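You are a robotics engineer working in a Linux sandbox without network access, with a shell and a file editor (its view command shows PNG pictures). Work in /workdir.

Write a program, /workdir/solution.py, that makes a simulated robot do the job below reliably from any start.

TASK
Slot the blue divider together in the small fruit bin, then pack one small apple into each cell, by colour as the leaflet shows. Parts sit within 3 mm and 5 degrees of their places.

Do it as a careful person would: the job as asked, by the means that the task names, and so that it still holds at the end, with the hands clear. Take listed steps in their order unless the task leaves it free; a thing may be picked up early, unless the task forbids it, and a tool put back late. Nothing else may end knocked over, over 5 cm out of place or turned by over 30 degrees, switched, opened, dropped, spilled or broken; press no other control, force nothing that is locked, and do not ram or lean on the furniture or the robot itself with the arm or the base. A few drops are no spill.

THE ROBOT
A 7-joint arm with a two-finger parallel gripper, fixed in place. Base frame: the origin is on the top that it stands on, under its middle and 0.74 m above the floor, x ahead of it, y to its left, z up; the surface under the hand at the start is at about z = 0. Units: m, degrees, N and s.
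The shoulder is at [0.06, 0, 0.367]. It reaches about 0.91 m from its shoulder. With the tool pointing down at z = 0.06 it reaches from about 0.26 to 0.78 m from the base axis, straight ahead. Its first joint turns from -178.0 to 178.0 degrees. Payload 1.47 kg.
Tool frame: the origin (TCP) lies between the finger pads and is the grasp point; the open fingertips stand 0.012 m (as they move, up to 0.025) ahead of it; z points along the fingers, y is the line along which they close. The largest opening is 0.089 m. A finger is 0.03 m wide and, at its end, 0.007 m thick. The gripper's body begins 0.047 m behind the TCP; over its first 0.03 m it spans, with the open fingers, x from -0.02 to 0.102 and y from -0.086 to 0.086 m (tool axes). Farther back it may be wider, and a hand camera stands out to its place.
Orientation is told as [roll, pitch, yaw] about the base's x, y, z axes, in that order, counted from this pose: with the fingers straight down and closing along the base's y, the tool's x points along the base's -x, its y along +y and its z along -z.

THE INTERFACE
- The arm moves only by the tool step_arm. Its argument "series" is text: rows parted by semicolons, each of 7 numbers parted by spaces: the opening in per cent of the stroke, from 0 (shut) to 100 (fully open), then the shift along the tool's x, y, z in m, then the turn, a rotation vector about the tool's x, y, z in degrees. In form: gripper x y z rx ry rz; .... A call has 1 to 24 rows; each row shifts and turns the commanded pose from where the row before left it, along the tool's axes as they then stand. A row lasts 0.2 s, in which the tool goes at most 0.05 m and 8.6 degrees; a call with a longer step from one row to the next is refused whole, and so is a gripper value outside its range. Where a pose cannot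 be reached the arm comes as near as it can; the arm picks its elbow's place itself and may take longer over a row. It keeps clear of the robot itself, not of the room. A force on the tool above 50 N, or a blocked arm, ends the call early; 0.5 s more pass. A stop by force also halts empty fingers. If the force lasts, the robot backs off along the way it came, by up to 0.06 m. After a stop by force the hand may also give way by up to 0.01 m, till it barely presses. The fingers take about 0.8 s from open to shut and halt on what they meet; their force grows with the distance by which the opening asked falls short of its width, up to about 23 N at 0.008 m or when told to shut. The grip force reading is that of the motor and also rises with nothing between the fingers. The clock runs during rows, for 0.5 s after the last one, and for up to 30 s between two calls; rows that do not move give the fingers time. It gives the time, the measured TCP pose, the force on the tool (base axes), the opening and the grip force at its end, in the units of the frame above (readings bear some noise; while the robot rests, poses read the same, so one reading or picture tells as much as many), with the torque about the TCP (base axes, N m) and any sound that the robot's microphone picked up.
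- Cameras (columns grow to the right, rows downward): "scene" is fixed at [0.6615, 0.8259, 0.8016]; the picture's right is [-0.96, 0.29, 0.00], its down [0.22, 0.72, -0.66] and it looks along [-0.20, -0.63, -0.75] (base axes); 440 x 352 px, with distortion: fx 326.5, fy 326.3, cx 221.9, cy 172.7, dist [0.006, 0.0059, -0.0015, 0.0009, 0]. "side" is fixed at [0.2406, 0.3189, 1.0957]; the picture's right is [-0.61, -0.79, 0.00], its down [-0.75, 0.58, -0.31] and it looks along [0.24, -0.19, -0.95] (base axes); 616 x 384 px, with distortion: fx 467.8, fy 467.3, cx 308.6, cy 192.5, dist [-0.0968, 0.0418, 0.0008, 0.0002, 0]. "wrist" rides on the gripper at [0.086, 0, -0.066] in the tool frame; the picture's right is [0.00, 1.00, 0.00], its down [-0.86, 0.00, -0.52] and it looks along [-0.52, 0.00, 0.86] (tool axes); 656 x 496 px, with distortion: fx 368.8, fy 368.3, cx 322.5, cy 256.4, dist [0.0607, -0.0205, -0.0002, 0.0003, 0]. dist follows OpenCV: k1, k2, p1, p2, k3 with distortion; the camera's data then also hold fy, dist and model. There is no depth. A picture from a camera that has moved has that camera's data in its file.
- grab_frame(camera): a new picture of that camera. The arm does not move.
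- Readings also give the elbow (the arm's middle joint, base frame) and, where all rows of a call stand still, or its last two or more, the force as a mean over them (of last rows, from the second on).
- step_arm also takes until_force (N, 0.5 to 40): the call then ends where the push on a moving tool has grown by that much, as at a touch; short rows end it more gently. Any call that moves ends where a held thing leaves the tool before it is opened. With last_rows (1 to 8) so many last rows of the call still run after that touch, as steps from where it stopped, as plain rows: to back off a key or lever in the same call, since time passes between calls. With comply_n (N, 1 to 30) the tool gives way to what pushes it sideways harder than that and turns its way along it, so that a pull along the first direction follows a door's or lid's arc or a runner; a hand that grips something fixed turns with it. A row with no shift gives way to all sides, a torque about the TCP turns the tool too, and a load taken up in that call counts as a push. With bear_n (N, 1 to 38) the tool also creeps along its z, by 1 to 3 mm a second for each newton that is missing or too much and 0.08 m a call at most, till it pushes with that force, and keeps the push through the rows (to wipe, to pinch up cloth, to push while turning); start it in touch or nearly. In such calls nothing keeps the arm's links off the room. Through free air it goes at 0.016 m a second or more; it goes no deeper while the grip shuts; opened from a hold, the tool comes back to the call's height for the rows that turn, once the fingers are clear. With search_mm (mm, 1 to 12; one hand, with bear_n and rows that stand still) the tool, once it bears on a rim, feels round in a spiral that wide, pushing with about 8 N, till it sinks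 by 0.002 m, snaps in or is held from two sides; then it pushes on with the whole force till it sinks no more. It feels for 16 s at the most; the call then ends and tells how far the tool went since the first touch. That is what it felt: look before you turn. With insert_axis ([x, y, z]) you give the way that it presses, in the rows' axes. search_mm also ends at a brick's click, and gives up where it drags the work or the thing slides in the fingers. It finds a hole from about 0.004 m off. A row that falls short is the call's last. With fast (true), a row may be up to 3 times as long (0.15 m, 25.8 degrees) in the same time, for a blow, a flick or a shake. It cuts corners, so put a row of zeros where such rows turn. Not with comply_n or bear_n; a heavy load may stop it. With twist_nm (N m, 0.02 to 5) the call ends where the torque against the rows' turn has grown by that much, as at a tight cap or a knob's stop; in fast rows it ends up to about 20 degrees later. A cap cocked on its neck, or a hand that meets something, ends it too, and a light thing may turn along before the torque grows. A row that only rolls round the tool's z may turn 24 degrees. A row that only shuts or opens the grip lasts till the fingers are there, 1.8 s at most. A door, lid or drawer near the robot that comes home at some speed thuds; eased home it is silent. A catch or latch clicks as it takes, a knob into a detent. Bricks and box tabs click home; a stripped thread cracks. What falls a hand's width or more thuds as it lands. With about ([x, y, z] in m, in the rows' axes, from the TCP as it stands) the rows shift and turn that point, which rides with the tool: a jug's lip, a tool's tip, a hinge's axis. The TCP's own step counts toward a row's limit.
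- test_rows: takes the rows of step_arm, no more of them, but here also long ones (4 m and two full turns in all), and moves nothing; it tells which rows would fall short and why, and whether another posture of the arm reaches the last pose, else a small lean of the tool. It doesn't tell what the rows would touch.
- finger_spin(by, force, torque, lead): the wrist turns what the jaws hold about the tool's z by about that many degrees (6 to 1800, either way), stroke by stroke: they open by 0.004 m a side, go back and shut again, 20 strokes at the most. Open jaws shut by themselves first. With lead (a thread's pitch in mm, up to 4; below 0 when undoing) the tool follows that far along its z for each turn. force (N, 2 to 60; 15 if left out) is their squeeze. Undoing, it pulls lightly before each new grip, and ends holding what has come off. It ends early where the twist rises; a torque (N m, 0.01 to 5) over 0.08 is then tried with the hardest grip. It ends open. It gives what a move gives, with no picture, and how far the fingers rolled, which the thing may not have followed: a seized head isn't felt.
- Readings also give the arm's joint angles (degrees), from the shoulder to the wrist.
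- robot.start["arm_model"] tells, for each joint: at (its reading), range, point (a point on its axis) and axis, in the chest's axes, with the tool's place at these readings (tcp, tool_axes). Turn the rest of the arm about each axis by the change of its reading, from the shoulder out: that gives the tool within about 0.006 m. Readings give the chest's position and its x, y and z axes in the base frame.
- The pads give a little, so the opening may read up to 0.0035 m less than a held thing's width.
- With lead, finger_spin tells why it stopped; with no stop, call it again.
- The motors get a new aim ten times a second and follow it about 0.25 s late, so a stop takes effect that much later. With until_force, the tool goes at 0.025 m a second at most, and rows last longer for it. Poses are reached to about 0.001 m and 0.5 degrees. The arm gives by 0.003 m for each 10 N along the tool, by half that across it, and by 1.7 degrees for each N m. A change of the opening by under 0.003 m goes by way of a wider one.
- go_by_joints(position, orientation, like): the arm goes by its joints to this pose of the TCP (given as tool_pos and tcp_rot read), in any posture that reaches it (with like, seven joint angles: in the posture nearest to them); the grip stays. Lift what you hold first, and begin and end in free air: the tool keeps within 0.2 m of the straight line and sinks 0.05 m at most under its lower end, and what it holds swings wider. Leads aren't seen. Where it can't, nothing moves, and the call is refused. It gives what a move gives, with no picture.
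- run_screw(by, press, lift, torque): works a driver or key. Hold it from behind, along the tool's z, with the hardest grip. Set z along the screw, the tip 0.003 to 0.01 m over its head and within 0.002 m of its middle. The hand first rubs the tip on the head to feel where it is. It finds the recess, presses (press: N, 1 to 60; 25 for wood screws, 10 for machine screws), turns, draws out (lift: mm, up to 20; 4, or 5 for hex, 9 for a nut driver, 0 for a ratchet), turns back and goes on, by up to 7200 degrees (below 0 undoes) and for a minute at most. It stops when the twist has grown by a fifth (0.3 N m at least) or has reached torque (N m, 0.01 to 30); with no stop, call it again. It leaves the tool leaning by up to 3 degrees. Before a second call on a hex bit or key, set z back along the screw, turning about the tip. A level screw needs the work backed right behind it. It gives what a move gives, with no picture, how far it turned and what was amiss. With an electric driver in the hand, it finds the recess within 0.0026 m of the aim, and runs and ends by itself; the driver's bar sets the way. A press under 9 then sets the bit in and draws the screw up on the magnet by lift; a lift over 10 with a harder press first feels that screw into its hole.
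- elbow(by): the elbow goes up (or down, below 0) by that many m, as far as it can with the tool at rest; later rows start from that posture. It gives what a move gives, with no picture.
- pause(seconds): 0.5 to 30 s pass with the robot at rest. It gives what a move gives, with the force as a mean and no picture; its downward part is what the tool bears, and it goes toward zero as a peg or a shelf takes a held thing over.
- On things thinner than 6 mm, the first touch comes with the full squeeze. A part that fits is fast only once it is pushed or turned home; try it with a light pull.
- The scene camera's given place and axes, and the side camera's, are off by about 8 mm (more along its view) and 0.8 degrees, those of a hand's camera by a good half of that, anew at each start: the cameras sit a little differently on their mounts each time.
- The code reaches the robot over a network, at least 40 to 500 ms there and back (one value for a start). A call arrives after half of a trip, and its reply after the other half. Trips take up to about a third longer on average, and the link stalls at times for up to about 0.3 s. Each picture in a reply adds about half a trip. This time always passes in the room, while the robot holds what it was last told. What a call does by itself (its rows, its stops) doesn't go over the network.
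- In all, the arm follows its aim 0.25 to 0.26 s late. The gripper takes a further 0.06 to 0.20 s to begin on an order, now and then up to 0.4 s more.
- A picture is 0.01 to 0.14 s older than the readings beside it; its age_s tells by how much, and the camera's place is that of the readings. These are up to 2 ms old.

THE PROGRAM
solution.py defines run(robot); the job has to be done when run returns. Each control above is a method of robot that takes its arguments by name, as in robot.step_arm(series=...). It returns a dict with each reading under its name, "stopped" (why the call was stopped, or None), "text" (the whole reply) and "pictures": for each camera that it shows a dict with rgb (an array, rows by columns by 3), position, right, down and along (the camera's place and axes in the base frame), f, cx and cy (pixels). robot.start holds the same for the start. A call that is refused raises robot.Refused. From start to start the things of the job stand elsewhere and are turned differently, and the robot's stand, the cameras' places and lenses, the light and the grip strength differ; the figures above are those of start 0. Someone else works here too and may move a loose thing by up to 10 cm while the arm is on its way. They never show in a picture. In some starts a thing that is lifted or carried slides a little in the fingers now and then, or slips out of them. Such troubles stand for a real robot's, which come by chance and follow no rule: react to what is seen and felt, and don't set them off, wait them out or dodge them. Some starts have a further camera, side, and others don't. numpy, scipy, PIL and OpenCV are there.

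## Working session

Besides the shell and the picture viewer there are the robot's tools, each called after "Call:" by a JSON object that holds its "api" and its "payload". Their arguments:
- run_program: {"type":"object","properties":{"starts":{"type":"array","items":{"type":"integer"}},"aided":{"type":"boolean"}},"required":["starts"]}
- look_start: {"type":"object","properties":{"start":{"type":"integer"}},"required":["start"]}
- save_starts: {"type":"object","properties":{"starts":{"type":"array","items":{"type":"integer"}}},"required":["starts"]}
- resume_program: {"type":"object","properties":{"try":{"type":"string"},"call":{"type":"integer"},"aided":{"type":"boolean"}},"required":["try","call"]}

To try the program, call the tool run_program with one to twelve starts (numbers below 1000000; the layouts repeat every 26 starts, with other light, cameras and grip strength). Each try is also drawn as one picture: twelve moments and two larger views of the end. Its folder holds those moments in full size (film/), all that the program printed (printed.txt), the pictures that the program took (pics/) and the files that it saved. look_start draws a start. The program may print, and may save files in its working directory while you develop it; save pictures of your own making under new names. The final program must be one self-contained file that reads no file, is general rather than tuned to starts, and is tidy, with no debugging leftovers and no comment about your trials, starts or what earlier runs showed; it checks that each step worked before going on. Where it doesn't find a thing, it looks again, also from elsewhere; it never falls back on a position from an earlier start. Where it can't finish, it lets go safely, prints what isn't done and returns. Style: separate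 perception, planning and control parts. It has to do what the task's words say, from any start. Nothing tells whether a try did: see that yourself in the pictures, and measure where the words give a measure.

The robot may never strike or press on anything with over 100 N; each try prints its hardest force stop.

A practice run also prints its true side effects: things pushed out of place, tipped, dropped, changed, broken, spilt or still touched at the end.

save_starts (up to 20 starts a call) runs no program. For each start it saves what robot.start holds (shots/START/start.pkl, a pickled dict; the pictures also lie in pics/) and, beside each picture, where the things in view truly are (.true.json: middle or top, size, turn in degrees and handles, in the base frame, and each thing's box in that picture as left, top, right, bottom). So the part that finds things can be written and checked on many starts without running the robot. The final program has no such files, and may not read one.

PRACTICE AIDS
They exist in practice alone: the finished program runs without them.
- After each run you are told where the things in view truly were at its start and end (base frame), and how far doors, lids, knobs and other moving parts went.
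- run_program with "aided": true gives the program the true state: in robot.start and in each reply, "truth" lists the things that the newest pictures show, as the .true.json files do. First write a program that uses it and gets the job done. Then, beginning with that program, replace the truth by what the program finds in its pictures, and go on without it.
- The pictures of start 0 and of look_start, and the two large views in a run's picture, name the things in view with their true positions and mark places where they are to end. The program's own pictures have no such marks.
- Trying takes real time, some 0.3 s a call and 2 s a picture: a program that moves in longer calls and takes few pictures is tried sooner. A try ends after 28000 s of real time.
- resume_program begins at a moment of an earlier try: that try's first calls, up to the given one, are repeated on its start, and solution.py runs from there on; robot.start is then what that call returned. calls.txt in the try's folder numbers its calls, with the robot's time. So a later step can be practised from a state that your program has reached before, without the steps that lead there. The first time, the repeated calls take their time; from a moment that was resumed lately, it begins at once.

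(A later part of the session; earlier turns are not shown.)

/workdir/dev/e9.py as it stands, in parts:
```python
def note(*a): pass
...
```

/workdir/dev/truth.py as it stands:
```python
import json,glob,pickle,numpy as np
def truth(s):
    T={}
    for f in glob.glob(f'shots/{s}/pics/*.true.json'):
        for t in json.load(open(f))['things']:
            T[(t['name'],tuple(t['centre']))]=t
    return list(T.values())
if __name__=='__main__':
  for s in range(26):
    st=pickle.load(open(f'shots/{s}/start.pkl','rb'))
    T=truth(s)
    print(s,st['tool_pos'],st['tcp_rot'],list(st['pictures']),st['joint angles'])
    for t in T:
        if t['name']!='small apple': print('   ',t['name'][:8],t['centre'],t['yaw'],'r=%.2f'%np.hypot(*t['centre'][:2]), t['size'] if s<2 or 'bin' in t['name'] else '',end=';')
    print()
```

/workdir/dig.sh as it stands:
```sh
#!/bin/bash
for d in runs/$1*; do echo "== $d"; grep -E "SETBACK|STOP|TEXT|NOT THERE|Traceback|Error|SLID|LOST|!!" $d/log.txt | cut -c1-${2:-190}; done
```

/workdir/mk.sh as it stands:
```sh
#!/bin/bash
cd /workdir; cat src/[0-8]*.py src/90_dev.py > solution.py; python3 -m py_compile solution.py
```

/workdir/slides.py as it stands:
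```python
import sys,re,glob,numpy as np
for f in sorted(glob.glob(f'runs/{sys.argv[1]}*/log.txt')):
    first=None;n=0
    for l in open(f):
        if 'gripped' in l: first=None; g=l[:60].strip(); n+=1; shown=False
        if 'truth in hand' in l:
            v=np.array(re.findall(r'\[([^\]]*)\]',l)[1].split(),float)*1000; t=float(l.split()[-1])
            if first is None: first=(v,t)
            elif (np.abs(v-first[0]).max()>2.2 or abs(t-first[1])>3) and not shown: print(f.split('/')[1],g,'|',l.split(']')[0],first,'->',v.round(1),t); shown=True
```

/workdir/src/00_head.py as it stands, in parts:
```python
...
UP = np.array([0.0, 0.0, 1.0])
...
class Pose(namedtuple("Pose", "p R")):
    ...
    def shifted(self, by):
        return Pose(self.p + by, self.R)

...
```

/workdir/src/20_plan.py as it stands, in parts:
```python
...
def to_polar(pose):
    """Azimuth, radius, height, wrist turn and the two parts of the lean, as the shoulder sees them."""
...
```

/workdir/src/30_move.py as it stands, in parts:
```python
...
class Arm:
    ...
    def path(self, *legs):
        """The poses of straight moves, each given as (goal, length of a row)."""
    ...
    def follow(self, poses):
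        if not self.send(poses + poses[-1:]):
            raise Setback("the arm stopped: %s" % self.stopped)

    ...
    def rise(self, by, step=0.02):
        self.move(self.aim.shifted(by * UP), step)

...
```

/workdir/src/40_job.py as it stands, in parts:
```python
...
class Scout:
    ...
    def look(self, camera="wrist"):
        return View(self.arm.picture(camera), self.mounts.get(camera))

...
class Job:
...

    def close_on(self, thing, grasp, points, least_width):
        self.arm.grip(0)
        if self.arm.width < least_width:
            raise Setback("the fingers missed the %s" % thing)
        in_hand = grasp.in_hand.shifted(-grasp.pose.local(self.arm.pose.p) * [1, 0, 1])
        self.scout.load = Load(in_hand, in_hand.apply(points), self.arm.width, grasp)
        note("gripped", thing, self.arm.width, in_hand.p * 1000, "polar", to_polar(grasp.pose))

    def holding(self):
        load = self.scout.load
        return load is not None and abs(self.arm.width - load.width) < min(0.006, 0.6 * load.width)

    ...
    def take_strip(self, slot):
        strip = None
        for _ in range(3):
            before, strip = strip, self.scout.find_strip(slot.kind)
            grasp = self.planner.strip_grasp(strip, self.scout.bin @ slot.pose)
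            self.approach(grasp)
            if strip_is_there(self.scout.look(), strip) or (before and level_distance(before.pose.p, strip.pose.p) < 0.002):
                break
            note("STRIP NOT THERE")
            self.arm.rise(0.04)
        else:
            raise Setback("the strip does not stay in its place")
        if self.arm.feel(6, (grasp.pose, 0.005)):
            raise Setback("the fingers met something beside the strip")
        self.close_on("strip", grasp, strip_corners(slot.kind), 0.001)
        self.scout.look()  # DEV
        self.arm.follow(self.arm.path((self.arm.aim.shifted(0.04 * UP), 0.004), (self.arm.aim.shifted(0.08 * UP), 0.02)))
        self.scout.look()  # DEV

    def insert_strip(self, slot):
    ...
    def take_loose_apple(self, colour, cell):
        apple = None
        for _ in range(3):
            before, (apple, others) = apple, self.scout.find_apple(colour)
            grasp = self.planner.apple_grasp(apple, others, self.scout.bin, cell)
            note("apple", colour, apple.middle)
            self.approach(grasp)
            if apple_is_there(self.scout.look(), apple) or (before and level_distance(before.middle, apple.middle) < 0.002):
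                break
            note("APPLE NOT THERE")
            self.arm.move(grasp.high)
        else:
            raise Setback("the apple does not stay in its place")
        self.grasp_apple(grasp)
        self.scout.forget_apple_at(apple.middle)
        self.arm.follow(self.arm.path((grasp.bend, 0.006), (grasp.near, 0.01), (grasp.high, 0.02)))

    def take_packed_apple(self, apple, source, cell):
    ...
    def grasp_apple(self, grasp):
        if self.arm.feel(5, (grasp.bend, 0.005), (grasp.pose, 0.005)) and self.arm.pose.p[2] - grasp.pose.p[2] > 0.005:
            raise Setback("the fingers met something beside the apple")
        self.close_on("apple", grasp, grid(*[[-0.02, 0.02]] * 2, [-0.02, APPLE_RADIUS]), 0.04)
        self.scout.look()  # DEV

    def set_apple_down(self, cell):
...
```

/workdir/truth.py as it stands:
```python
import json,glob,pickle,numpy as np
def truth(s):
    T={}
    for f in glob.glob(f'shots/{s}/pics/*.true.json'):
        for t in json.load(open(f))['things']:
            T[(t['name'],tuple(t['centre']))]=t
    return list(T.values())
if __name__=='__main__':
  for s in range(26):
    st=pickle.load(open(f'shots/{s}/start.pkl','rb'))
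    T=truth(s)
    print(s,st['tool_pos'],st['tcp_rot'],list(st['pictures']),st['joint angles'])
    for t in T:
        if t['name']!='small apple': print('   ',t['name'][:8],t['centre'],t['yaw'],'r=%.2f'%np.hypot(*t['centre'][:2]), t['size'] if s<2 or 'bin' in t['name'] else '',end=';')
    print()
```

```bash
cd /workdir && python3 - <<'EOF'
p='src/40_job.py'; s=open(p).read()
s=s.replace('''        note("gripped", thing, self.arm.width, in_hand.p * 1000, "polar", to_polar(grasp.pose))
''','''        note("gripped", thing, self.arm.width, in_hand.p * 1000, "polar", to_polar(grasp.pose))
        self.scout.look()  # DEV
        self.arm.follow(self.arm.path(*[(self.arm.aim.shifted(by), step) for by, step in zip(grasp.lift, (0.005, 0.005, 0.02))]))
        self.scout.look()  # DEV
''')
s=s.replace('''        self.scout.look()  # DEV
        self.arm.follow(self.arm.path((self.arm.aim.shifted(0.04 * UP), 0.004), (self.arm.aim.shifted(0.08 * UP), 0.02)))
        self.scout.look()  # DEV
''','')
s=s.replace("close_on","pick_up")
s=s.replace('''        self.arm.follow(self.arm.path((grasp.bend, 0.006), (grasp.near, 0.01), (grasp.high, 0.02)))
''','')
s=s.replace('''        self.grasp_apple(grasp)
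        self.arm.rise(0.1, 0.01)
''','''        self.grasp_apple(grasp)
''')
s=s.replace("(grasp.bend, 0.005), (grasp.pose, 0.005)","(grasp.pose, 0.005)")
s=s.replace('''APPLE_RADIUS]), 0.04)
        self.scout.look()  # DEV
''','''APPLE_RADIUS]), 0.04)
''')
open(p,'w').write(s)
EOF
grep -n "def pick_up" -A12 src/40_job.py; ./mk.sh; python3 /tmp/p1.py "range(26)" 2>&1 | cut -c1-140
```

```text
252:    def pick_up(self, thing, grasp, points, least_width):
253-        self.arm.grip(0)
254-        if self.arm.width < least_width:
255-            raise Setback("the fingers missed the %s" % thing)
256-        in_hand = grasp.in_hand.shifted(-grasp.pose.local(self.arm.pose.p) * [1, 0, 1])
257-        self.scout.load = Load(in_hand, in_hand.apply(points), self.arm.width, grasp)
258-        note("gripped", thing, self.arm.width, in_hand.p * 1000, "polar", to_polar(grasp.pose))
259-        self.scout.look()  # DEV
260-        self.arm.follow(self.arm.path(*[(self.arm.aim.shifted(by), step) for by, step in zip(grasp.lift, (0.005, 0.005, 0.02))]))
261-        self.scout.look()  # DEV
262-
263-    def holding(self):
264-        load = self.scout.load
 0 (  0,  0, 0) (  0, 26, 0) (  0,  0, 0) (  0, 12, 0) | 10  5  0  0  0  0  0  0  0 3.6 5.9 s
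 1 ( 12, -0, 0) ( 30,  6, 6) (  0,  0, 0) ( 36, -0, 0) |  0  0  0  0  0  0  0  0  0 3.1 6.1 s
 2 (  0,  0, 0) (  0,  0, 0) (  0,  0, 0) (  0,  0, 0)p10 |  0  0  0  0  0  0  0  0 10 2.0 5.8 s
 3 (  0,  0, 0) (  0,  0, 0) (  0,  0, 0) (  0,  0, 0) |  5  5  0  0  0  0  0  0  0 2.1 6.0 s
 4 (  0,  0, 0) (  6,  8, 0) (  0,  0, 0) (  0,  0, 0) | 15  5  0  5  0  0  0  0  5 2.2 5.7 s
 5 (  0,  0, 0) (  0,  0, 0) (  0,  0, 0) (  0,  0, 0) |  0  0  5  0  0 15  0 10 25 2.0 6.2 s
 6 (  0,  0, 0)p10 (  0,  0, 0) ( -6, -0, 0)p10 (  0,  0, 0) | 10  0  0  5  0  0  0  0  0 2.0 5.5 s
 7 (  0,  0, 0) (  0,  0, 0) (  0,  0, 0) (  0,  0, 0) |  0  0  0  0  0  5  0  0 15 2.0 6.1 s
 8 (  0,  0, 0) ( 18, -0, 0) (  0,  0, 0) (  0,  0, 0) | 10  5  0  0  0  0  0  0  0 2.2 6.2 s
 9 (  0,  0, 0) (  0,  0, 0) (  0,  0, 0) (  0,  0, 0) |  0  0  0  0  0  5  0  0 15 2.0 5.7 s
10 (  0,  0, 0) (  0,  0, 0) (  0,  0, 0) (  0,  0, 0)p10 | 10 15  5  0  0  0  0  0  5 2.1 5.9 s
11 (  0,  0, 0) (  0,  0, 0) (  0,  0, 0) (  0,  0, 0) |  0  0  0  0  0  5  0  0 10 2.1 6.6 s
12 (  0,  0, 0) (  0,  0, 0) (  0,  0, 0) (  0,  0, 0) |  5  0  0  0  0  5  0  0 10 2.2 6.7 s
13 (  0,  0, 0) (  0,  0, 0) (  0,  0, 0) (  0,  0, 0) | 15 10  0  0  0  0  0  0  0 2.5 6.3 s
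14 (  0,  0, 0) (  0, 18, 0) (  0,  0, 0) (  0,  4, 0) | 10 10  5  0  0  0  0  0  0 2.9 6.0 s
15 ( 18, -0, 0) ( 18, 22, 6) (  0,  0, 0) ( 24, 12, 0) |  0 10 15  0  0  0  0  0  0 4.2 6.2 s
16 (  6, -0, 0) ( 24,  8, 6) (  0,  0, 0) ( 30, -0, 0) |  5  5  0  0  0  0  0  0  0 2.9 6.2 s
17 (  0,  0, 0) (  0,  0, 0) (  0,  0, 0) (  0,  0, 0) |  0  0  5  0  0  5  0  0 15 2.0 6.1 s
18 (  0,  0, 0) (  0,  0, 0) (  0,  0, 0) (  0,  0, 0) |  0  0  0  0  0 10  0  5 25 2.1 6.4 s
19 (  0,  0, 0) (  0, 22, 0) (  0,  0, 0) (  0,  8, 0) |  0  0  0  0  0  0  0  0  0 2.8 5.9 s
20 (  0,  0, 0) (  6, 16, 0) (  0,  0, 0) (  6,  2, 0) |  0  5 10  0  0  0  0  0  0 2.7 6.4 s
21 (  0,  0, 0) ( 30, -0, 0) (  0,  0, 0) ( 12, -0, 0) | 10  5  0  0  0  0  0  0  0 2.2 6.4 s
22 (  0,  0, 0) (  0,  0, 0) (  0,  0, 0) (  0,  0, 0) |  0  0  0  0  0  0  0  5 15 2.1 6.5 s
23 (  0,  0, 0) (  0,  0, 0) (  0,  0, 0) (  0,  0, 0)p10 | 10  0  0  5  0  0  5  0  0 2.1 5.4 s
24 (  0,  0, 0) (  0, 18, 0) (  0,  0, 0) (  0,  4, 0) |  0  0  0  0  0  0  0  0  0 2.8 6.0 s
25 (  0,  0, 0) (  0,  0, 0) (  0,  0, 0) (  0,  0, 0) |  0  0  0  0  0 25  0  0 15 2.1 6.7 s
```

Call:
{"api": "run_program", "payload": {"starts": [52001,52002,52004,52005,52010,52013,52015,52016,52020,52021,52023,52025], "aided": true}}

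```text
start 52001: the program ran to its end; ended at 771 s after 462 calls; force stops 0; side effects: none; picture: runs/020_start52001/film.png
truly, at the start (base frame, m): small fruit bin middle [0.416, -0.265, 0.028], turned -22.0 degrees; long divider strip middle [0.821, -0.338, 0.03], turned -74.0 degrees; short divider strip middle [0.769, -0.353, 0.03], turned -74.0 degrees; long divider strip middle [0.717, -0.368, 0.03], turned -74.0 degrees; short divider strip middle [0.665, -0.383, 0.03], turned -74.0 degrees; small apple middle [0.117, -0.292, 0.03], turned 3.0 degrees; small apple middle [0.037, -0.298, 0.029], turned 70.0 degrees; small apple middle [-0.041, -0.303, 0.029], turned 137.0 degrees; small apple middle [0.123, -0.372, 0.029], turned -156.0 degrees; small apple middle [0.043, -0.376, 0.03], turned -89.0 degrees; small apple middle [-0.038, -0.381, 0.029], turned -22.0 degrees; small apple middle [0.127, -0.452, 0.03], turned 45.0 degrees; small apple middle [0.047, -0.458, 0.029], turned 112.0 degrees; small apple middle [-0.032, -0.462, 0.03], turned 179.0 degrees
truly, at the end (base frame, m): small fruit bin middle [0.416, -0.265, 0.028], turned -22.0 degrees; long divider strip middle [0.402, -0.301, 0.025], turned -22.0 degrees; short divider strip middle [0.376, -0.248, 0.025], turned -112.0 degrees; long divider strip middle [0.431, -0.229, 0.025], turned -22.0 degrees; short divider strip middle [0.458, -0.281, 0.025], turned -112.0 degrees; small apple middle [0.499, -0.297, 0.031], turned 8.0 degrees; small apple middle [0.528, -0.227, 0.03], turned 113.0 degrees; small apple middle [0.364, -0.16, 0.03], turned -84.0 degrees; small apple middle [0.416, -0.264, 0.03], turned -153.0 degrees; small apple middle [0.387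, -0.337, 0.031], turned -100.0 degrees; small apple middle [0.307, -0.304, 0.03], turned -92.0 degrees; small apple middle [0.446, -0.194, 0.031], turned 153.0 degrees; small apple middle [0.47, -0.373, 0.03], turned 110.0 degrees; small apple middle [0.335, -0.233, 0.031], turned -158.0 degrees; strip rack middle [0.744, -0.36, 0.012], turned -164.0 degrees; packing leaflet middle [0.4, -0.609, 0.133], turned 180.0 degrees
The divider is in and the apples are packed.

start 52002: the program ran to its end; ended at 1013 s after 544 calls; force stops 0; side effects: none; picture: runs/020_start52002/film.png
truly, at the start (base frame, m): small fruit bin middle [0.325, -0.169, 0.028], turned 95.0 degrees; long divider strip middle [0.312, 0.222, 0.03], turned 31.0 degrees; short divider strip middle [0.339, 0.175, 0.03], turned 31.0 degrees; long divider strip middle [0.367, 0.129, 0.03], turned 31.0 degrees; short divider strip middle [0.394, 0.082, 0.03], turned 31.0 degrees; small apple middle [0.223, -0.392, 0.03], turned 84.0 degrees; small apple middle [0.216, -0.472, 0.029], turned 151.0 degrees; small apple middle [0.208, -0.55, 0.029], turned -142.0 degrees; small apple middle [0.303, -0.399, 0.029], turned -75.0 degrees; small apple middle [0.295, -0.479, 0.03], turned -8.0 degrees; small apple middle [0.286, -0.559, 0.029], turned 59.0 degrees; small apple middle [0.529, -0.433, 0.026], turned -27.0 degrees; small apple middle [0.375, -0.488, 0.029], turned -167.0 degrees; small apple middle [0.366, -0.567, 0.03], turned -100.0 degrees; packing leaflet middle [0.61, -0.123, 0.133], turned -90.0 degrees; apple tray middle [0.295, -0.479, 0.007], turned -96.0 degrees
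truly, at the end (base frame, m): small fruit bin middle [0.323, -0.169, 0.028], turned 94.0 degrees; long divider strip middle [0.362, -0.166, 0.025], turned -86.0 degrees; short divider strip middle [0.32, -0.124, 0.025], turned 4.0 degrees; long divider strip middle [0.285, -0.172, 0.025], turned -85.0 degrees; short divider strip middle [0.328, -0.212, 0.025], turned 4.0 degrees; small apple middle [0.317, -0.08, 0.031], turned 178.0 degrees; small apple middle [0.24, -0.087, 0.03], turned -170.0 degrees; small apple middle [0.411, -0.25, 0.03], turned -77.0 degrees; small apple middle [0.323, -0.168, 0.03], turned -45.0 degrees; small apple middle [0.246, -0.174, 0.031], turned -53.0 degrees; small apple middle [0.252, -0.265, 0.03], turned 94.0 degrees; small apple middle [0.33, -0.256, 0.031], turned -27.0 degrees; small apple middle [0.396, -0.075, 0.03], turned -132.0 degrees; small apple middle [0.401, -0.162, 0.031], turned -76.0 degrees; apple tray middle [0.295, -0.479, 0.007], turned -96.0 degrees; packing leaflet middle [0.61, -0.123, 0.133], turned -90.0 degrees
The divider is in and the apples are packed.

start 52004: the program ran to its end; ended at 833 s after 508 calls; force stops 0; side effects: none; picture: runs/020_start52004/film.png
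truly, at the start (base frame, m): small fruit bin middle [0.392, 0.023, 0.028], turned 123.0 degrees; long divider strip middle [0.768, 0.261, 0.03], turned -58.0 degrees; short divider strip middle [0.722, 0.233, 0.03], turned -58.0 degrees; long divider strip middle [0.676, 0.204, 0.03], turned -58.0 degrees; short divider strip middle [0.63, 0.176, 0.03], turned -58.0 degrees; small apple middle [0.137, -0.133, 0.03], turned 67.0 degrees; small apple middle [0.106, -0.207, 0.029], turned 134.0 degrees; small apple middle [0.075, -0.28, 0.029], turned -159.0 degrees; small apple middle [0.211, -0.163, 0.029], turned -92.0 degrees; small apple middle [0.179, -0.237, 0.03], turned -25.0 degrees; small apple middle [0.147, -0.311, 0.029], turned 42.0 degrees; small apple middle [0.284, -0.196, 0.03], turned 109.0 degrees; small apple middle [0.254, -0.27, 0.029], turned 176.0 degrees; small apple middle [0.222, -0.342, 0.03], turned -117.0 degrees; packing leaflet middle [0.619, -0.215, 0.133], turned -132.0 degrees
truly, at the end (base frame, m): small fruit bin middle [0.392, 0.023, 0.028], turned 123.0 degrees; long divider strip middle [0.425, 0.044, 0.025], turned -57.0 degrees; short divider strip middle [0.416, -0.014, 0.025], turned 33.0 degrees; long divider strip middle [0.36, 0.002, 0.025], turned -57.0 degrees; short divider strip middle [0.369, 0.06, 0.025], turned 33.0 degrees; small apple middle [0.329, -0.02, 0.031], turned 179.0 degrees; small apple middle [0.412, 0.139, 0.03], turned -174.0 degrees; small apple middle [0.508, -0.008, 0.03], turned -46.0 degrees; small apple middle [0.393, 0.022, 0.03], turned -131.0 degrees; small apple middle [0.457, 0.066, 0.031], turned 27.0 degrees; small apple middle [0.374, -0.095, 0.03], turned 120.0 degrees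; small apple middle [0.345, 0.096, 0.031], turned -143.0 degrees; small apple middle [0.28, 0.055, 0.03], turned -136.0 degrees; small apple middle [0.44, -0.051, 0.031], turned -60.0 degrees; apple tray middle [0.179, -0.238, 0.007], turned -113.0 degrees; packing leaflet middle [0.619, -0.215, 0.133], turned -132.0 degrees
The divider is in and the apples are packed.

start 52005: the program ran to its end; ended at 700 s after 421 calls; force stops 0; side effects: none; picture: runs/020_start52005/film.png
truly, at the start (base frame, m): small fruit bin middle [0.444, -0.044, 0.028], turned -60.0 degrees; long divider strip middle [0.235, 0.299, 0.03], turned 44.0 degrees; short divider strip middle [0.273, 0.26, 0.03], turned 44.0 degrees; long divider strip middle [0.31, 0.221, 0.03], turned 44.0 degrees; short divider strip middle [0.348, 0.182, 0.03], turned 44.0 degrees; small apple middle [0.592, -0.244, 0.03], turned 118.0 degrees; small apple middle [0.63, -0.315, 0.029], turned -175.0 degrees; small apple middle [0.668, -0.384, 0.029], turned -108.0 degrees; small apple middle [0.662, -0.206, 0.029], turned -41.0 degrees; small apple middle [0.7, -0.277, 0.03], turned 26.0 degrees; small apple middle [0.737, -0.348, 0.029], turned 93.0 degrees; small apple middle [0.734, -0.169, 0.03], turned 160.0 degrees; small apple middle [0.772, -0.239, 0.029], turned -133.0 degrees; small apple middle [0.808, -0.31, 0.03], turned -66.0 degrees
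truly, at the end (base frame, m): small fruit bin middle [0.444, -0.044, 0.028], turned -60.0 degrees; long divider strip middle [0.478, -0.025, 0.025], turned -60.0 degrees; short divider strip middle [0.422, -0.006, 0.025], turned 30.0 degrees; long divider strip middle [0.41, -0.064, 0.025], turned -60.0 degrees; short divider strip middle [0.466, -0.083, 0.025], turned 30.0 degrees; small apple middle [0.399, 0.032, 0.031], turned -157.0 degrees; small apple middle [0.333, -0.007, 0.03], turned -169.0 degrees; small apple middle [0.421, -0.16, 0.03], turned -84.0 degrees; small apple middle [0.444, -0.044, 0.03], turned -26.0 degrees; small apple middle [0.511, -0.005, 0.031], turned 46.0 degrees; small apple middle [0.557, -0.082, 0.03], turned 135.0 degrees; small apple middle [0.377, -0.083, 0.031], turned 160.0 degrees; small apple middle [0.469, 0.071, 0.03], turned -118.0 degrees; small apple middle [0.489, -0.12, 0.031], turned -16.0 degrees; strip rack middle [0.292, 0.24, 0.012], turned -46.0 degrees; packing leaflet middle [0.694, 0.145, 0.133], turned -44.0 degrees
The divider is in and the apples are packed.

start 52010: the program ran to its end; ended at 868 s after 534 calls; force stops 0; side effects: none; picture: runs/020_start52010/film.png
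truly, at the start (base frame, m): small fruit bin middle [0.378, 0.049, 0.028], turned 131.0 degrees; long divider strip middle [0.651, 0.3, 0.03], turned -28.0 degrees; short divider strip middle [0.625, 0.253, 0.03], turned -28.0 degrees; long divider strip middle [0.6, 0.205, 0.03], turned -28.0 degrees; short divider strip middle [0.574, 0.158, 0.03], turned -28.0 degrees; small apple middle [0.225, -0.086, 0.03], turned 47.0 degrees; small apple middle [0.17, -0.145, 0.029], turned 114.0 degrees; small apple middle [0.116, -0.202, 0.029], turned -179.0 degrees; small apple middle [0.284, -0.14, 0.029], turned -112.0 degrees; small apple middle [0.228, -0.198, 0.03], turned -45.0 degrees; small apple middle [0.172, -0.257, 0.029], turned 22.0 degrees; small apple middle [0.459, -0.246, 0.026], turned -26.0 degrees; small apple middle [0.287, -0.255, 0.029], turned 156.0 degrees; small apple middle [0.232, -0.312, 0.03], turned -137.0 degrees; apple tray middle [0.228, -0.199, 0.007], turned -133.0 degrees
truly, at the end (base frame, m): small fruit bin middle [0.379, 0.049, 0.028], turned 131.0 degrees; long divider strip middle [0.409, 0.075, 0.025], turned -49.0 degrees; short divider strip middle [0.409, 0.016, 0.025], turned 41.0 degrees; long divider strip middle [0.35, 0.024, 0.025], turned -49.0 degrees; short divider strip middle [0.35, 0.083, 0.025], turned 41.0 degrees; small apple middle [0.321, 0.115, 0.031], turned 83.0 degrees; small apple middle [0.264, 0.064, 0.03], turned -174.0 degrees; small apple middle [0.497, 0.035, 0.03], turned -8.0 degrees; small apple middle [0.379, 0.05, 0.03], turned -78.0 degrees; small apple middle [0.321, -0.002, 0.031], turned -25.0 degrees; small apple middle [0.38, -0.068, 0.03], turned -154.0 degrees; small apple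 middle [0.439, 0.102, 0.031], turned 5.0 degrees; small apple middle [0.38, 0.168, 0.03], turned 179.0 degrees; small apple middle [0.439, -0.017, 0.031], turned -69.0 degrees; apple tray middle [0.229, -0.199, 0.007], turned -133.0 degrees; strip rack middle [0.613, 0.23, 0.012], turned -118.0 degrees
The divider is in and the apples are packed.

start 52013: the program ran to its end; ended at 211 s after 136 calls; force stops 0; side effects: none; picture: runs/020_start52013/film.png
truly, at the start (base frame, m): small fruit bin middle [0.389, -0.234, 0.028], turned 179.0 degrees; long divider strip middle [0.753, -0.133, 0.03], turned -83.0 degrees; short divider strip middle [0.699, -0.14, 0.03], turned -83.0 degrees; long divider strip middle [0.646, -0.146, 0.03], turned -83.0 degrees; short divider strip middle [0.592, -0.153, 0.03], turned -83.0 degrees; small apple middle [0.078, -0.172, 0.03], turned 10.0 degrees; small apple middle [-0.001, -0.188, 0.029], turned 77.0 degrees; small apple middle [-0.078, -0.202, 0.029], turned 144.0 degrees; small apple middle [0.093, -0.251, 0.029], turned -149.0 degrees; small apple middle [0.014, -0.265, 0.03], turned -82.0 degrees; small apple middle [-0.065, -0.279, 0.029], turned -15.0 degrees; small apple middle [0.183, -0.378, 0.026], turned -119.0 degrees; small apple middle [0.028, -0.345, 0.029], turned 119.0 degrees; small apple middle [-0.05, -0.359, 0.03], turned -174.0 degrees; packing leaflet middle [0.333, -0.56, 0.133], turned 179.0 degrees
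truly, at the end (base frame, m): small fruit bin middle [0.388, -0.234, 0.028], turned 179.0 degrees; long divider strip middle [0.389, -0.196, 0.025], turned -1.0 degrees; short divider strip middle [0.698, -0.14, 0.03], turned -83.0 degrees; long divider strip middle [0.645, -0.147, 0.03], turned -83.0 degrees; short divider strip middle [0.591, -0.153, 0.03], turned -83.0 degrees; small apple middle [0.078, -0.172, 0.03], turned 10.0 degrees; small apple middle [-0.001, -0.188, 0.029], turned 77.0 degrees; small apple middle [-0.078, -0.202, 0.029], turned 144.0 degrees; small apple middle [0.093, -0.251, 0.029], turned -149.0 degrees; small apple middle [0.014, -0.265, 0.03], turned -82.0 degrees; small apple middle [-0.065, -0.279, 0.029], turned -15.0 degrees; small apple middle [0.183, -0.378, 0.026], turned -119.0 degrees; small apple middle [0.028, -0.345, 0.029], turned 119.0 degrees; small apple middle [-0.05, -0.359, 0.03], turned -174.0 degrees
Stopped, because a long strip was not found. Not done: the divider, packing the apples.

start 52015: the program ran to its end; ended at 149 s after 90 calls; force stops 0; side effects: none; picture: runs/020_start52015/film.png
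truly, at the start (base frame, m): small fruit bin middle [0.584, 0.12, 0.028], turned -135.0 degrees; long divider strip middle [0.798, 0.409, 0.03], turned -36.0 degrees; short divider strip middle [0.767, 0.365, 0.03], turned -36.0 degrees; long divider strip middle [0.735, 0.321, 0.03], turned -36.0 degrees; short divider strip middle [0.704, 0.277, 0.03], turned -36.0 degrees; small apple middle [0.312, 0.054, 0.03], turned 54.0 degrees; small apple middle [0.265, -0.012, 0.029], turned 121.0 degrees; small apple middle [0.219, -0.076, 0.029], turned -172.0 degrees; small apple middle [0.377, 0.008, 0.029], turned -105.0 degrees; small apple middle [0.33, -0.057, 0.03], turned -38.0 degrees; small apple middle [0.282, -0.123, 0.029], turned 29.0 degrees; small apple middle [0.441, -0.041, 0.03], turned 96.0 degrees; small apple middle [0.395, -0.106, 0.029], turned 163.0 degrees; small apple middle [0.348, -0.169, 0.03], turned -130.0 degrees; apple tray middle [0.33, -0.058, 0.007], turned -126.0 degrees; packing leaflet middle [0.821, -0.049, 0.133], turned -136.0 degrees
truly, at the end (base frame, m): small fruit bin middle [0.584, 0.12, 0.028], turned -135.0 degrees; long divider strip middle [0.61, 0.094, 0.046], turned 46.0 degrees; short divider strip middle [0.771, 0.371, 0.03], turned -36.0 degrees; long divider strip middle [0.557, 0.148, 0.025], turned 45.0 degrees; short divider strip middle [0.707, 0.284, 0.03], turned -36.0 degrees; small apple middle [0.312, 0.054, 0.03], turned 54.0 degrees; small apple middle [0.265, -0.012, 0.029], turned 121.0 degrees; small apple middle [0.219, -0.076, 0.029], turned -172.0 degrees; small apple middle [0.377, 0.008, 0.029], turned -105.0 degrees; small apple middle [0.33, -0.057, 0.03], turned -38.0 degrees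; small apple middle [0.282, -0.123, 0.029], turned 29.0 degrees; small apple middle [0.441, -0.041, 0.03], turned 96.0 degrees; small apple middle [0.395, -0.106, 0.029], turned 163.0 degrees; small apple middle [0.348, -0.169, 0.03], turned -130.0 degrees; packing leaflet middle [0.821, -0.049, 0.133], turned -136.0 degrees; strip rack middle [0.754, 0.347, 0.012], turned -126.0 degrees
Stopped, because a long strip would not go all the way down. Not done: the divider, packing the apples.

start 52016: the program ran to its end; ended at 765 s after 445 calls; force stops 0; side effects: none; picture: runs/020_start52016/film.png
truly, at the start (base frame, m): small fruit bin middle [0.437, -0.257, 0.028], turned -4.0 degrees; long divider strip middle [0.818, -0.298, 0.03], turned -80.0 degrees; short divider strip middle [0.765, -0.308, 0.03], turned -80.0 degrees; long divider strip middle [0.712, -0.318, 0.03], turned -80.0 degrees; short divider strip middle [0.659, -0.328, 0.03], turned -80.0 degrees; small apple middle [0.129, -0.199, 0.03], turned 15.0 degrees; small apple middle [0.052, -0.221, 0.029], turned 82.0 degrees; small apple middle [-0.024, -0.241, 0.029], turned 149.0 degrees; small apple middle [0.151, -0.276, 0.029], turned -144.0 degrees; small apple middle [0.073, -0.297, 0.03], turned -77.0 degrees; small apple middle [-0.005, -0.317, 0.029], turned -10.0 degrees; small apple middle [0.17, -0.354, 0.03], turned 57.0 degrees; small apple middle [0.094, -0.376, 0.029], turned 124.0 degrees; small apple middle [0.017, -0.395, 0.03], turned -169.0 degrees; apple tray middle [0.073, -0.297, 0.007], turned -165.0 degrees
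truly, at the end (base frame, m): small fruit bin middle [0.438, -0.257, 0.028], turned -4.0 degrees; long divider strip middle [0.435, -0.295, 0.025], turned -4.0 degrees; short divider strip middle [0.394, -0.254, 0.025], turned -94.0 degrees; long divider strip middle [0.441, -0.217, 0.025], turned -4.0 degrees; short divider strip middle [0.482, -0.26, 0.025], turned -94.0 degrees; small apple middle [0.444, -0.178, 0.031], turned 31.0 degrees; small apple middle [0.521, -0.344, 0.03], turned 128.0 degrees; small apple middle [0.346, -0.328, 0.03], turned -160.0 degrees; small apple middle [0.439, -0.256, 0.03], turned -144.0 degrees; small apple middle [0.432, -0.333, 0.031], turned -1.0 degrees; small apple middle [0.356, -0.171, 0.03], turned -29.0 degrees; small apple middle [0.525, -0.264, 0.031], turned 67.0 degrees; small apple middle [0.533, -0.185, 0.03], turned 114.0 degrees; small apple middle [0.351, -0.25, 0.031], turned -124.0 degrees; strip rack middle [0.744, -0.311, 0.012], turned -170.0 degrees; apple tray middle [0.073, -0.297, 0.007], turned -165.0 degrees
The divider is in and the apples are packed.

start 52020: the program ran to its end; ended at 681 s after 407 calls; force stops 0; side effects: none; picture: runs/020_start52020/film.png
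truly, at the start (base frame, m): small fruit bin middle [0.471, 0.091, 0.028], turned -134.0 degrees; long divider strip middle [0.787, 0.301, 0.03], turned -56.0 degrees; short divider strip middle [0.742, 0.27, 0.03], turned -56.0 degrees; long divider strip middle [0.697, 0.24, 0.03], turned -56.0 degrees; short divider strip middle [0.653, 0.21, 0.03], turned -56.0 degrees; small apple middle [0.306, -0.037, 0.03], turned 45.0 degrees; small apple middle [0.249, -0.094, 0.029], turned 112.0 degrees; small apple middle [0.193, -0.149, 0.029], turned 179.0 degrees; small apple middle [0.363, -0.093, 0.029], turned -114.0 degrees; small apple middle [0.305, -0.149, 0.03], turned -47.0 degrees; small apple middle [0.279, -0.392, 0.025], turned -166.0 degrees; small apple middle [0.418, -0.151, 0.03], turned 87.0 degrees; small apple middle [0.362, -0.208, 0.029], turned 154.0 degrees; small apple middle [0.305, -0.263, 0.03], turned -139.0 degrees; packing leaflet middle [0.633, -0.173, 0.133], turned -135.0 degrees; apple tray middle [0.305, -0.15, 0.007], turned -135.0 degrees
truly, at the end (base frame, m): small fruit bin middle [0.471, 0.091, 0.028], turned -134.0 degrees; long divider strip middle [0.443, 0.118, 0.025], turned 46.0 degrees; short divider strip middle [0.441, 0.06, 0.025], turned -44.0 degrees; long divider strip middle [0.499, 0.064, 0.025], turned 46.0 degrees; short divider strip middle [0.502, 0.122, 0.025], turned -44.0 degrees; small apple middle [0.532, 0.154, 0.031], turned 86.0 degrees; small apple middle [0.476, 0.207, 0.03], turned 122.0 degrees; small apple middle [0.355, 0.082, 0.03], turned -140.0 degrees; small apple middle [0.363, -0.093, 0.029], turned -114.0 degrees; small apple middle [0.528, 0.037, 0.031], turned -31.0 degrees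; small apple middle [0.468, -0.026, 0.03], turned -114.0 degrees; small apple middle [0.414, 0.146, 0.031], turned 101.0 degrees; small apple middle [0.59, 0.099, 0.03], turned 164.0 degrees; small apple middle [0.305, -0.263, 0.03], turned -139.0 degrees
Stopped, because a red apple was not found. Not done: packing the apples.

start 52021: the program ran to its end; ended at 932 s after 598 calls; force stops 0; side effects: none; picture: runs/020_start52021/film.png
truly, at the start (base frame, m): small fruit bin middle [0.504, 0.073, 0.028], turned -135.0 degrees; long divider strip middle [0.765, 0.339, 0.03], turned -25.0 degrees; short divider strip middle [0.742, 0.29, 0.03], turned -25.0 degrees; long divider strip middle [0.72, 0.241, 0.03], turned -25.0 degrees; short divider strip middle [0.697, 0.193, 0.03], turned -25.0 degrees; small apple middle [0.248, -0.08, 0.03], turned 63.0 degrees; small apple middle [0.212, -0.152, 0.029], turned 130.0 degrees; small apple middle [0.176, -0.222, 0.029], turned -163.0 degrees; small apple middle [0.319, -0.116, 0.029], turned -96.0 degrees; small apple middle [0.282, -0.187, 0.03], turned -29.0 degrees; small apple middle [0.245, -0.259, 0.029], turned 38.0 degrees; small apple middle [0.459, -0.168, 0.026], turned -145.0 degrees; small apple middle [0.354, -0.225, 0.029], turned 172.0 degrees; small apple middle [0.317, -0.296, 0.03], turned -121.0 degrees
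truly, at the end (base frame, m): small fruit bin middle [0.504, 0.076, 0.028], turned -135.0 degrees; long divider strip middle [0.532, 0.048, 0.025], turned 45.0 degrees; short divider strip middle [0.474, 0.044, 0.025], turned -45.0 degrees; long divider strip middle [0.477, 0.103, 0.025], turned 45.0 degrees; short divider strip middle [0.536, 0.107, 0.025], turned -45.0 degrees; small apple middle [0.449, 0.131, 0.031], turned 84.0 degrees; small apple middle [0.387, 0.068, 0.03], turned 179.0 degrees; small apple middle [0.497, -0.042, 0.03], turned -43.0 degrees; small apple middle [0.504, 0.076, 0.03], turned -89.0 degrees; small apple middle [0.56, 0.02, 0.031], turned -35.0 degrees; small apple middle [0.623, 0.082, 0.03], turned 160.0 degrees; small apple middle [0.567, 0.139, 0.031], turned -70.0 degrees; small apple middle [0.512, 0.194, 0.03], turned -107.0 degrees; small apple middle [0.442, 0.013, 0.031], turned -82.0 degrees; apple tray middle [0.283, -0.188, 0.007], turned -117.0 degrees; packing leaflet middle [0.725, -0.142, 0.133], turned -135.0 degrees
The divider is in and the apples are packed.

start 52023: the program ran to its end; ended at 1046 s after 598 calls; force stops 0; side effects: none; picture: runs/020_start52023/film.png
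truly, at the start (base frame, m): small fruit bin middle [0.345, 0.069, 0.028], turned -91.0 degrees; long divider strip middle [0.226, 0.445, 0.03], turned 11.0 degrees; short divider strip middle [0.236, 0.392, 0.03], turned 11.0 degrees; long divider strip middle [0.247, 0.339, 0.03], turned 11.0 degrees; short divider strip middle [0.258, 0.286, 0.03], turned 11.0 degrees; small apple middle [0.16, -0.169, 0.03], turned 90.0 degrees; small apple middle [0.162, -0.25, 0.029], turned 157.0 degrees; small apple middle [0.163, -0.329, 0.029], turned -136.0 degrees; small apple middle [0.24, -0.168, 0.029], turned -69.0 degrees; small apple middle [0.24, -0.248, 0.03], turned -2.0 degrees; small apple middle [0.464, -0.459, 0.025], turned -29.0 degrees; small apple middle [0.32, -0.168, 0.03], turned 132.0 degrees; small apple middle [0.322, -0.248, 0.029], turned -161.0 degrees; small apple middle [0.322, -0.327, 0.03], turned -94.0 degrees; packing leaflet middle [0.595, 0.068, 0.133], turned -88.0 degrees; strip rack middle [0.242, 0.366, 0.012], turned -79.0 degrees
truly, at the end (base frame, m): small fruit bin middle [0.346, 0.069, 0.028], turned -91.0 degrees; long divider strip middle [0.386, 0.069, 0.025], turned 89.0 degrees; short divider strip middle [0.347, 0.025, 0.025], turned -1.0 degrees; long divider strip middle [0.308, 0.07, 0.025], turned 89.0 degrees; short divider strip middle [0.347, 0.114, 0.025], turned -1.0 degrees; small apple middle [0.27, 0.07, 0.031], turned 179.0 degrees; small apple middle [0.426, 0.157, 0.03], turned -44.0 degrees; small apple middle [0.267, -0.018, 0.03], turned -91.0 degrees; small apple middle [0.346, 0.069, 0.03], turned 80.0 degrees; small apple middle [0.426, 0.069, 0.031], turned 177.0 degrees; small apple middle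 [0.423, -0.02, 0.03], turned 35.0 degrees; small apple middle [0.348, 0.157, 0.031], turned -164.0 degrees; small apple middle [0.269, 0.159, 0.03], turned 0.0 degrees; small apple middle [0.346, -0.018, 0.031], turned -13.0 degrees; packing leaflet middle [0.595, 0.068, 0.133], turned -88.0 degrees; apple tray middle [0.241, -0.248, 0.007], turned -90.0 degrees
The divider is in and the apples are packed.

start 52025: the program ran to its end; ended at 198 s after 119 calls; force stops 0; side effects: none; picture: runs/020_start52025/film.png
truly, at the start (base frame, m): small fruit bin middle [0.351, 0.28, 0.028], turned -83.0 degrees; long divider strip middle [-0.031, 0.304, 0.03], turned 113.0 degrees; short divider strip middle [0.019, 0.325, 0.03], turned 113.0 degrees; long divider strip middle [0.069, 0.346, 0.03], turned 113.0 degrees; short divider strip middle [0.119, 0.367, 0.03], turned 113.0 degrees; small apple middle [0.571, 0.221, 0.03], turned -180.0 degrees; small apple middle [0.651, 0.222, 0.029], turned -113.0 degrees; small apple middle [0.73, 0.223, 0.029], turned -46.0 degrees; small apple middle [0.57, 0.301, 0.029], turned 21.0 degrees; small apple middle [0.65, 0.301, 0.03], turned 88.0 degrees; small apple middle [0.841, 0.178, 0.025], turned 122.0 degrees; small apple middle [0.57, 0.381, 0.03], turned -138.0 degrees; small apple middle [0.65, 0.382, 0.029], turned -71.0 degrees; small apple middle [0.729, 0.382, 0.03], turned -4.0 degrees; packing leaflet middle [0.466, 0.584, 0.133], turned 3.0 degrees; strip rack middle [0.044, 0.335, 0.012], turned 23.0 degrees
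truly, at the end (base frame, m): small fruit bin middle [0.351, 0.28, 0.028], turned -83.0 degrees; long divider strip middle [-0.031, 0.304, 0.03], turned 113.0 degrees; short divider strip middle [0.019, 0.325, 0.03], turned 113.0 degrees; long divider strip middle [0.313, 0.275, 0.025], turned 97.0 degrees; short divider strip middle [0.119, 0.367, 0.03], turned 113.0 degrees; small apple middle [0.571, 0.221, 0.03], turned -180.0 degrees; small apple middle [0.651, 0.222, 0.029], turned -113.0 degrees; small apple middle [0.73, 0.223, 0.029], turned -46.0 degrees; small apple middle [0.57, 0.301, 0.029], turned 21.0 degrees; small apple middle [0.65, 0.301, 0.03], turned 88.0 degrees; small apple middle [0.841, 0.178, 0.025], turned 122.0 degrees; small apple middle [0.57, 0.381, 0.03], turned -138.0 degrees; small apple middle [0.65, 0.382, 0.029], turned -71.0 degrees; small apple middle [0.729, 0.382, 0.03], turned -4.0 degrees; packing leaflet middle [0.466, 0.584, 0.133], turned 3.0 degrees
Stopped, because a long strip was not found. Not done: the divider, packing the apples.
```

```bash
cd /workdir; ./dig.sh 020 150 | head -70; grep -c RELIEF runs/020*/log.txt | tr '\n' ' '; grep THREADING runs/020*/log.txt | cut -c1-120; python3 slides.py 020 | cut -c1-200 | head -40
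```

```text
== runs/020_start52001
== runs/020_start52002
[417 778s] SETBACK the apple met something above the cell's floor
== runs/020_start52004
== runs/020_start52005
[77 128s]   STOP stopped in row 14: the held thing left the tool; the commanded pose is now the measured one
[77 128s] SETBACK the arm stopped: stopped in row 14: the held thing left the tool; the commanded pose is now the measured one
== runs/020_start52010
[34 54s] STRIP NOT THERE
[317 523s]   STOP stopped in row 3: the arm was blocked (arm near the robot's body); the commanded pose is now the measured one
[317 523s] SETBACK the fingers met something beside the apple
== runs/020_start52013
== runs/020_start52015
[73 123s] SETBACK it slipped out of the fingers
== runs/020_start52016
== runs/020_start52020
[69 117s]   STOP stopped in row 12: the held thing left the tool; the commanded pose is now the measured one
[69 117s] SETBACK the arm stopped: stopped in row 12: the held thing left the tool; the commanded pose is now the measured one
== runs/020_start52021
== runs/020_start52023
[85 141s]   STOP stopped in row 14: the held thing left the tool; the commanded pose is now the measured one
[85 141s] SETBACK the arm stopped: stopped in row 14: the held thing left the tool; the commanded pose is now the measured one
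== runs/020_start52025
runs/020_start52001/log.txt:0 runs/020_start52002/log.txt:6 runs/020_start52004/log.txt:0 runs/020_start52005/log.txt:1 runs/020_start52010/log.txt:2 runs/020_start52013/log.txt:0 runs/020_start52015/log.txt:0 runs/020_start52016/log.txt:1 runs/020_start52020/log.txt:0 runs/020_start52021/log.txt:1 runs/020_start52023/log.txt:1 runs/020_start52025/log.txt:0 020_start52001 [400 674s] gripped apple 0.0527 [-0.8674  0.     14.0751] po | [401 674s (array([-2.3, -0.6, 13.5]), 0.0) -> [-1.3 -0.1 36.5] 0.0
020_start52002 [367 684s] gripped apple 0.053 [-0.5388  0.     12.8101] pol | [368 684s (array([-1. , -0.3, 12.3]), 0.0) -> [-1.1 -0.2 35.3] 0.0
020_start52004 [71 118s] gripped strip 0.0025 [ 0.5968  0.     20.4304] pol | [76 125s (array([ 0.2,  0.3, 20.7]), 8.0) -> [ 0.   0.  20.7] 0.0
020_start52004 [395 657s] gripped apple 0.0542 [-0.7535  0.     13.3336] po | [396 657s (array([-0.9, -0.4, 13.4]), 1.0) -> [-0.4 -1.3 36.4] 0.0
020_start52004 [469 770s] gripped apple 0.0531 [-0.2177  0.     13.4036] po | [474 777s (array([-1. , -0.9, 14.5]), 0.0) -> [-0.2 -1.5 14.6] 4.0
020_start52005 [265 453s] gripped apple 0.0525 [-0.1964  0.     15.2246] po | [270 460s (array([ 0.8,  1.7, 16. ]), 1.0) -> [-0.4  0.4 16.6] 7.0
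020_start52005 [357 599s] gripped apple 0.0542 [-0.3703  0.     13.6567] po | [358 599s (array([-1.2, -0.1, 13.1]), 0.0) -> [-0.8  0.8 36.1] 0.0
020_start52010 [223 371s] gripped apple 0.0524 [-0.3141  0.     14.3615] po | [228 378s (array([ 0.5,  0.4, 14.6]), 1.0) -> [ 1.7  1.2 16.8] 8.0
020_start52010 [423 699s] gripped apple 0.0531 [-0.3172  0.     12.4615] po | [424 699s (array([ 0.4, -0.2, 11.7]), 1.0) -> [ 0.7  0.8 34.7] 0.0
020_start52016 [334 585s] gripped apple 0.0518 [-0.4592  0.     13.4692] po | [335 585s (array([-0.5, -0.7, 13. ]), 0.0) -> [-0.   0.3 36. ] 0.0
020_start52020 [34 55s] gripped strip 0.003 [-1.5217  0.     21.3178] polar | [39 63s (array([-1.8,  0.4, 21.4]), 14.0) -> [-1.9  0.1 21.2] 0.0
020_start52020 [149 251s] gripped strip 0.0026 [-1.0531  0.     20.9746] po | [154 258s (array([-1.1,  0.1, 20.9]), 6.0) -> [-0.7 -0.4 20.3] 0.0
020_start52020 [346 583s] gripped apple 0.0529 [ 0.4905  0.     13.0571] po | [347 583s (array([ 0.4, -0.4, 13. ]), 0.0) -> [ 0.8  0.5 36. ] 0.0
020_start52021 [179 286s] gripped apple 0.0521 [ 0.0815  0.     14.4173] po | [184 294s (array([ 0.7, -0.4, 15.2]), 0.0) -> [ 0.5 -1.  15.6] 10.0
020_start52021 [295 472s] gripped apple 0.0523 [ 0.1787  0.     14.3173] po | [298 476s (array([-1.8, -1.9, 15.1]), 0.0) -> [-1.5 -2.5 15.9] 4.0
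020_start52021 [530 831s] gripped apple 0.0524 [ 0.4928  0.     13.6173] po | [531 831s (array([-0.1, -0.9, 13.4]), 0.0) -> [ 0.9  1.2 36.4] 0.0
020_start52023 [214 369s] gripped apple 0.0539 [ 0.954   0.     14.8239] po | [219 377s (array([ 2.9, -0.6, 14.3]), 0.0) -> [ 2.4 -1.  14.9] 4.0
020_start52023 [463 818s] gripped apple 0.054 [-0.4848  0.     14.0239] pol | [464 818s (array([-0.8,  0.1, 12.5]), 0.0) -> [-0.3 -0.7 35.5] 0.0
020_start52023 [561 984s] gripped apple 0.0548 [-0.2427  0.     12.1239] po | [566 991s (array([ 0.2,  0.3, 11.6]), 0.0) -> [-0.7 -0.2 11.3] 4.0
```

```bash
cd /workdir && f(){ echo "=== $1"; awk -v a=$2 -v b=$3 '{n=substr($1,2)+0; if(n>=a&&n<=b)print}' runs/020_start$1/log.txt | grep -v joints | cut -c1-170; }; f 52005 68 100 | head -24; f 52020 60 92 | head -24;  f 52023 78 90; f 52015 58 92
```

```text
=== 52005
[70 114s] strips [('short', array([0.3484, 0.1813, 0.0299]), -135.9, 1), ('long', array([0.2345, 0.2986, 0.0299]), -135.9, -3), ('short', array([0.2727, 0.2592, 0.0299]),
[75 125s] gripped strip 0.0028 [-0.1136  0.     20.9278] polar [59.5093  0.3456  0.0506 15.3686  0.      0.    ]
[76 125s]   truth in hand [0.0004 0.0003 0.0208] tilt 0
[77 128s]   STOP stopped in row 14: the held thing left the tool; the commanded pose is now the measured one
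[77 128s] SETBACK the arm stopped: stopped in row 14: the held thing left the tool; the commanded pose is now the measured one
[80 133s] bin moved [-0.8193  0.2281  0.    ] 0.05
[82 136s] strips [('short', array([0.3482, 0.1814, 0.0299]), -135.9, 1), ('long', array([0.2343, 0.2981, 0.0299]), -136.2, -1), ('short', array([0.2714, 0.2606, 0.0298]),
[88 146s] gripped strip 0.0029 [ 0.2377  0.     21.1595] polar [59.6529  0.3452  0.0506 15.8286  0.      0.    ]
[89 146s]   truth in hand [0.0007 0.0003 0.0211] tilt 0
[91 149s]   truth in hand [0.0017 0.0002 0.0217] tilt 0
[93 154s]   truth in hand [ 0.0011 -0.0002  0.0225] tilt 0
[97 160s]   thread 64 [ 0.5  0.4 -0.4] [-0.09  0.01  0.06] [  0.1   0.1 -64.3   0.2   0.2   0.3] None
[98 162s]   thread 60 [ 0.  -0.4  0.4] [-0.04 -0.01  0.04] [  0.5  -0.1 -60.3   0.2   0.2   0.3] None
[99 164s]   thread 56 [-0.3 -0.7  1. ] [-0.02 -0.04  0.05] [  1.1  -0.4 -55.6  -0.3   0.   -0.2] None
[100 166s]   thread 52 [-0.3 -0.9  0.4] [-0.04 -0.01  0.02] [  0.3  -0.5 -51.9  -0.3   0.   -0.2] None
=== 52020
[62 106s] strips [('long', array([0.7031, 0.2442, 0.0301]), 124.6, 10), ('short', array([0.6573, 0.2121, 0.03  ]), 124.6, 12), ('short', array([0.7456, 0.2733, 0.0304]), 
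[67 114s] gripped strip 0.0028 [-0.4993  0.     21.6459] polar [20.8588  0.6912  0.0506 76.2453  0.      0.    ]
[68 114s]   truth in hand [-0.0004 -0.0002  0.0215] tilt 1
[69 117s]   STOP stopped in row 12: the held thing left the tool; the commanded pose is now the measured one
[69 117s] SETBACK the arm stopped: stopped in row 12: the held thing left the tool; the commanded pose is now the measured one
[72 121s] bin moved [-0.0767  0.1395  0.    ] -0.01
[74 124s] strips [('long', array([0.7079, 0.2476, 0.0302]), 124.6, 9), ('short', array([0.7481, 0.2742, 0.0301]), 124.5, -11), ('short', array([0.6639, 0.2163, 0.0301]), 
[81 134s] gripped strip 0.0026 [-0.1458  0.     20.2526] polar [20.9756  0.6966  0.0506 76.4158  0.      0.    ]
[82 134s]   truth in hand [-0.0003 -0.0001  0.0202] tilt 0
[84 137s]   truth in hand [-0.0002  0.0005  0.0198] tilt 0
[86 141s]   truth in hand [-0.0001  0.      0.0195] tilt 0
[91 148s]   thread 64 [ 0.8  0.2 -0.4] [ 0.04  0.06 -0.  ] [ -0.3   0.9 -64.6  -0.3  -0.1   0.4] None
[92 150s]   thread 60 [ 0.1 -0.  -0.8] [ 0.05  0.02 -0.07] [ -0.1   0.3 -60.   -0.   -0.2  -0. ] None
=== 52023
[83 137s] gripped strip 0.0028 [ 1.1452  0.     20.7352] polar [69.4955  0.475   0.0495 58.1428  0.      0.    ]
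[84 137s]   truth in hand [ 0.0008 -0.0003  0.0195] tilt 0
[85 141s]   STOP stopped in row 14: the held thing left the tool; the commanded pose is now the measured one
[85 141s] SETBACK the arm stopped: stopped in row 14: the held thing left the tool; the commanded pose is now the measured one
[88 145s] bin moved [-0.1936  0.7729  0.    ] -0.01
=== 52015
[58 88s] bin moved [0.1548 0.095  0.    ] 0.01
[60 96s] pressed 0.0 -0.4
[63 99s] strips [('long', array([0.7985, 0.4091, 0.0299]), 144.6, -2), ('short', array([0.7043, 0.2764, 0.0299]), 144.5, 0), ('short', array([0.7674, 0.3651, 0.0299]), 14
[69 115s] gripped strip 0.0086 [54.8702  0.     40.9623] polar [ 32.7668   0.8096   0.0482  71.6979  -9.2115 -26.5888]
[73 123s] SETBACK it slipped out of the fingers
[77 127s] bin moved [ 0.2327 -0.067   0.    ] -0.03
[79 133s] pressed 0.0 28.8
[82 136s] pressed -0.085 37.0
[85 142s] pressed 0.085 7.0
[88 146s] pressed 0.0 21.1
```

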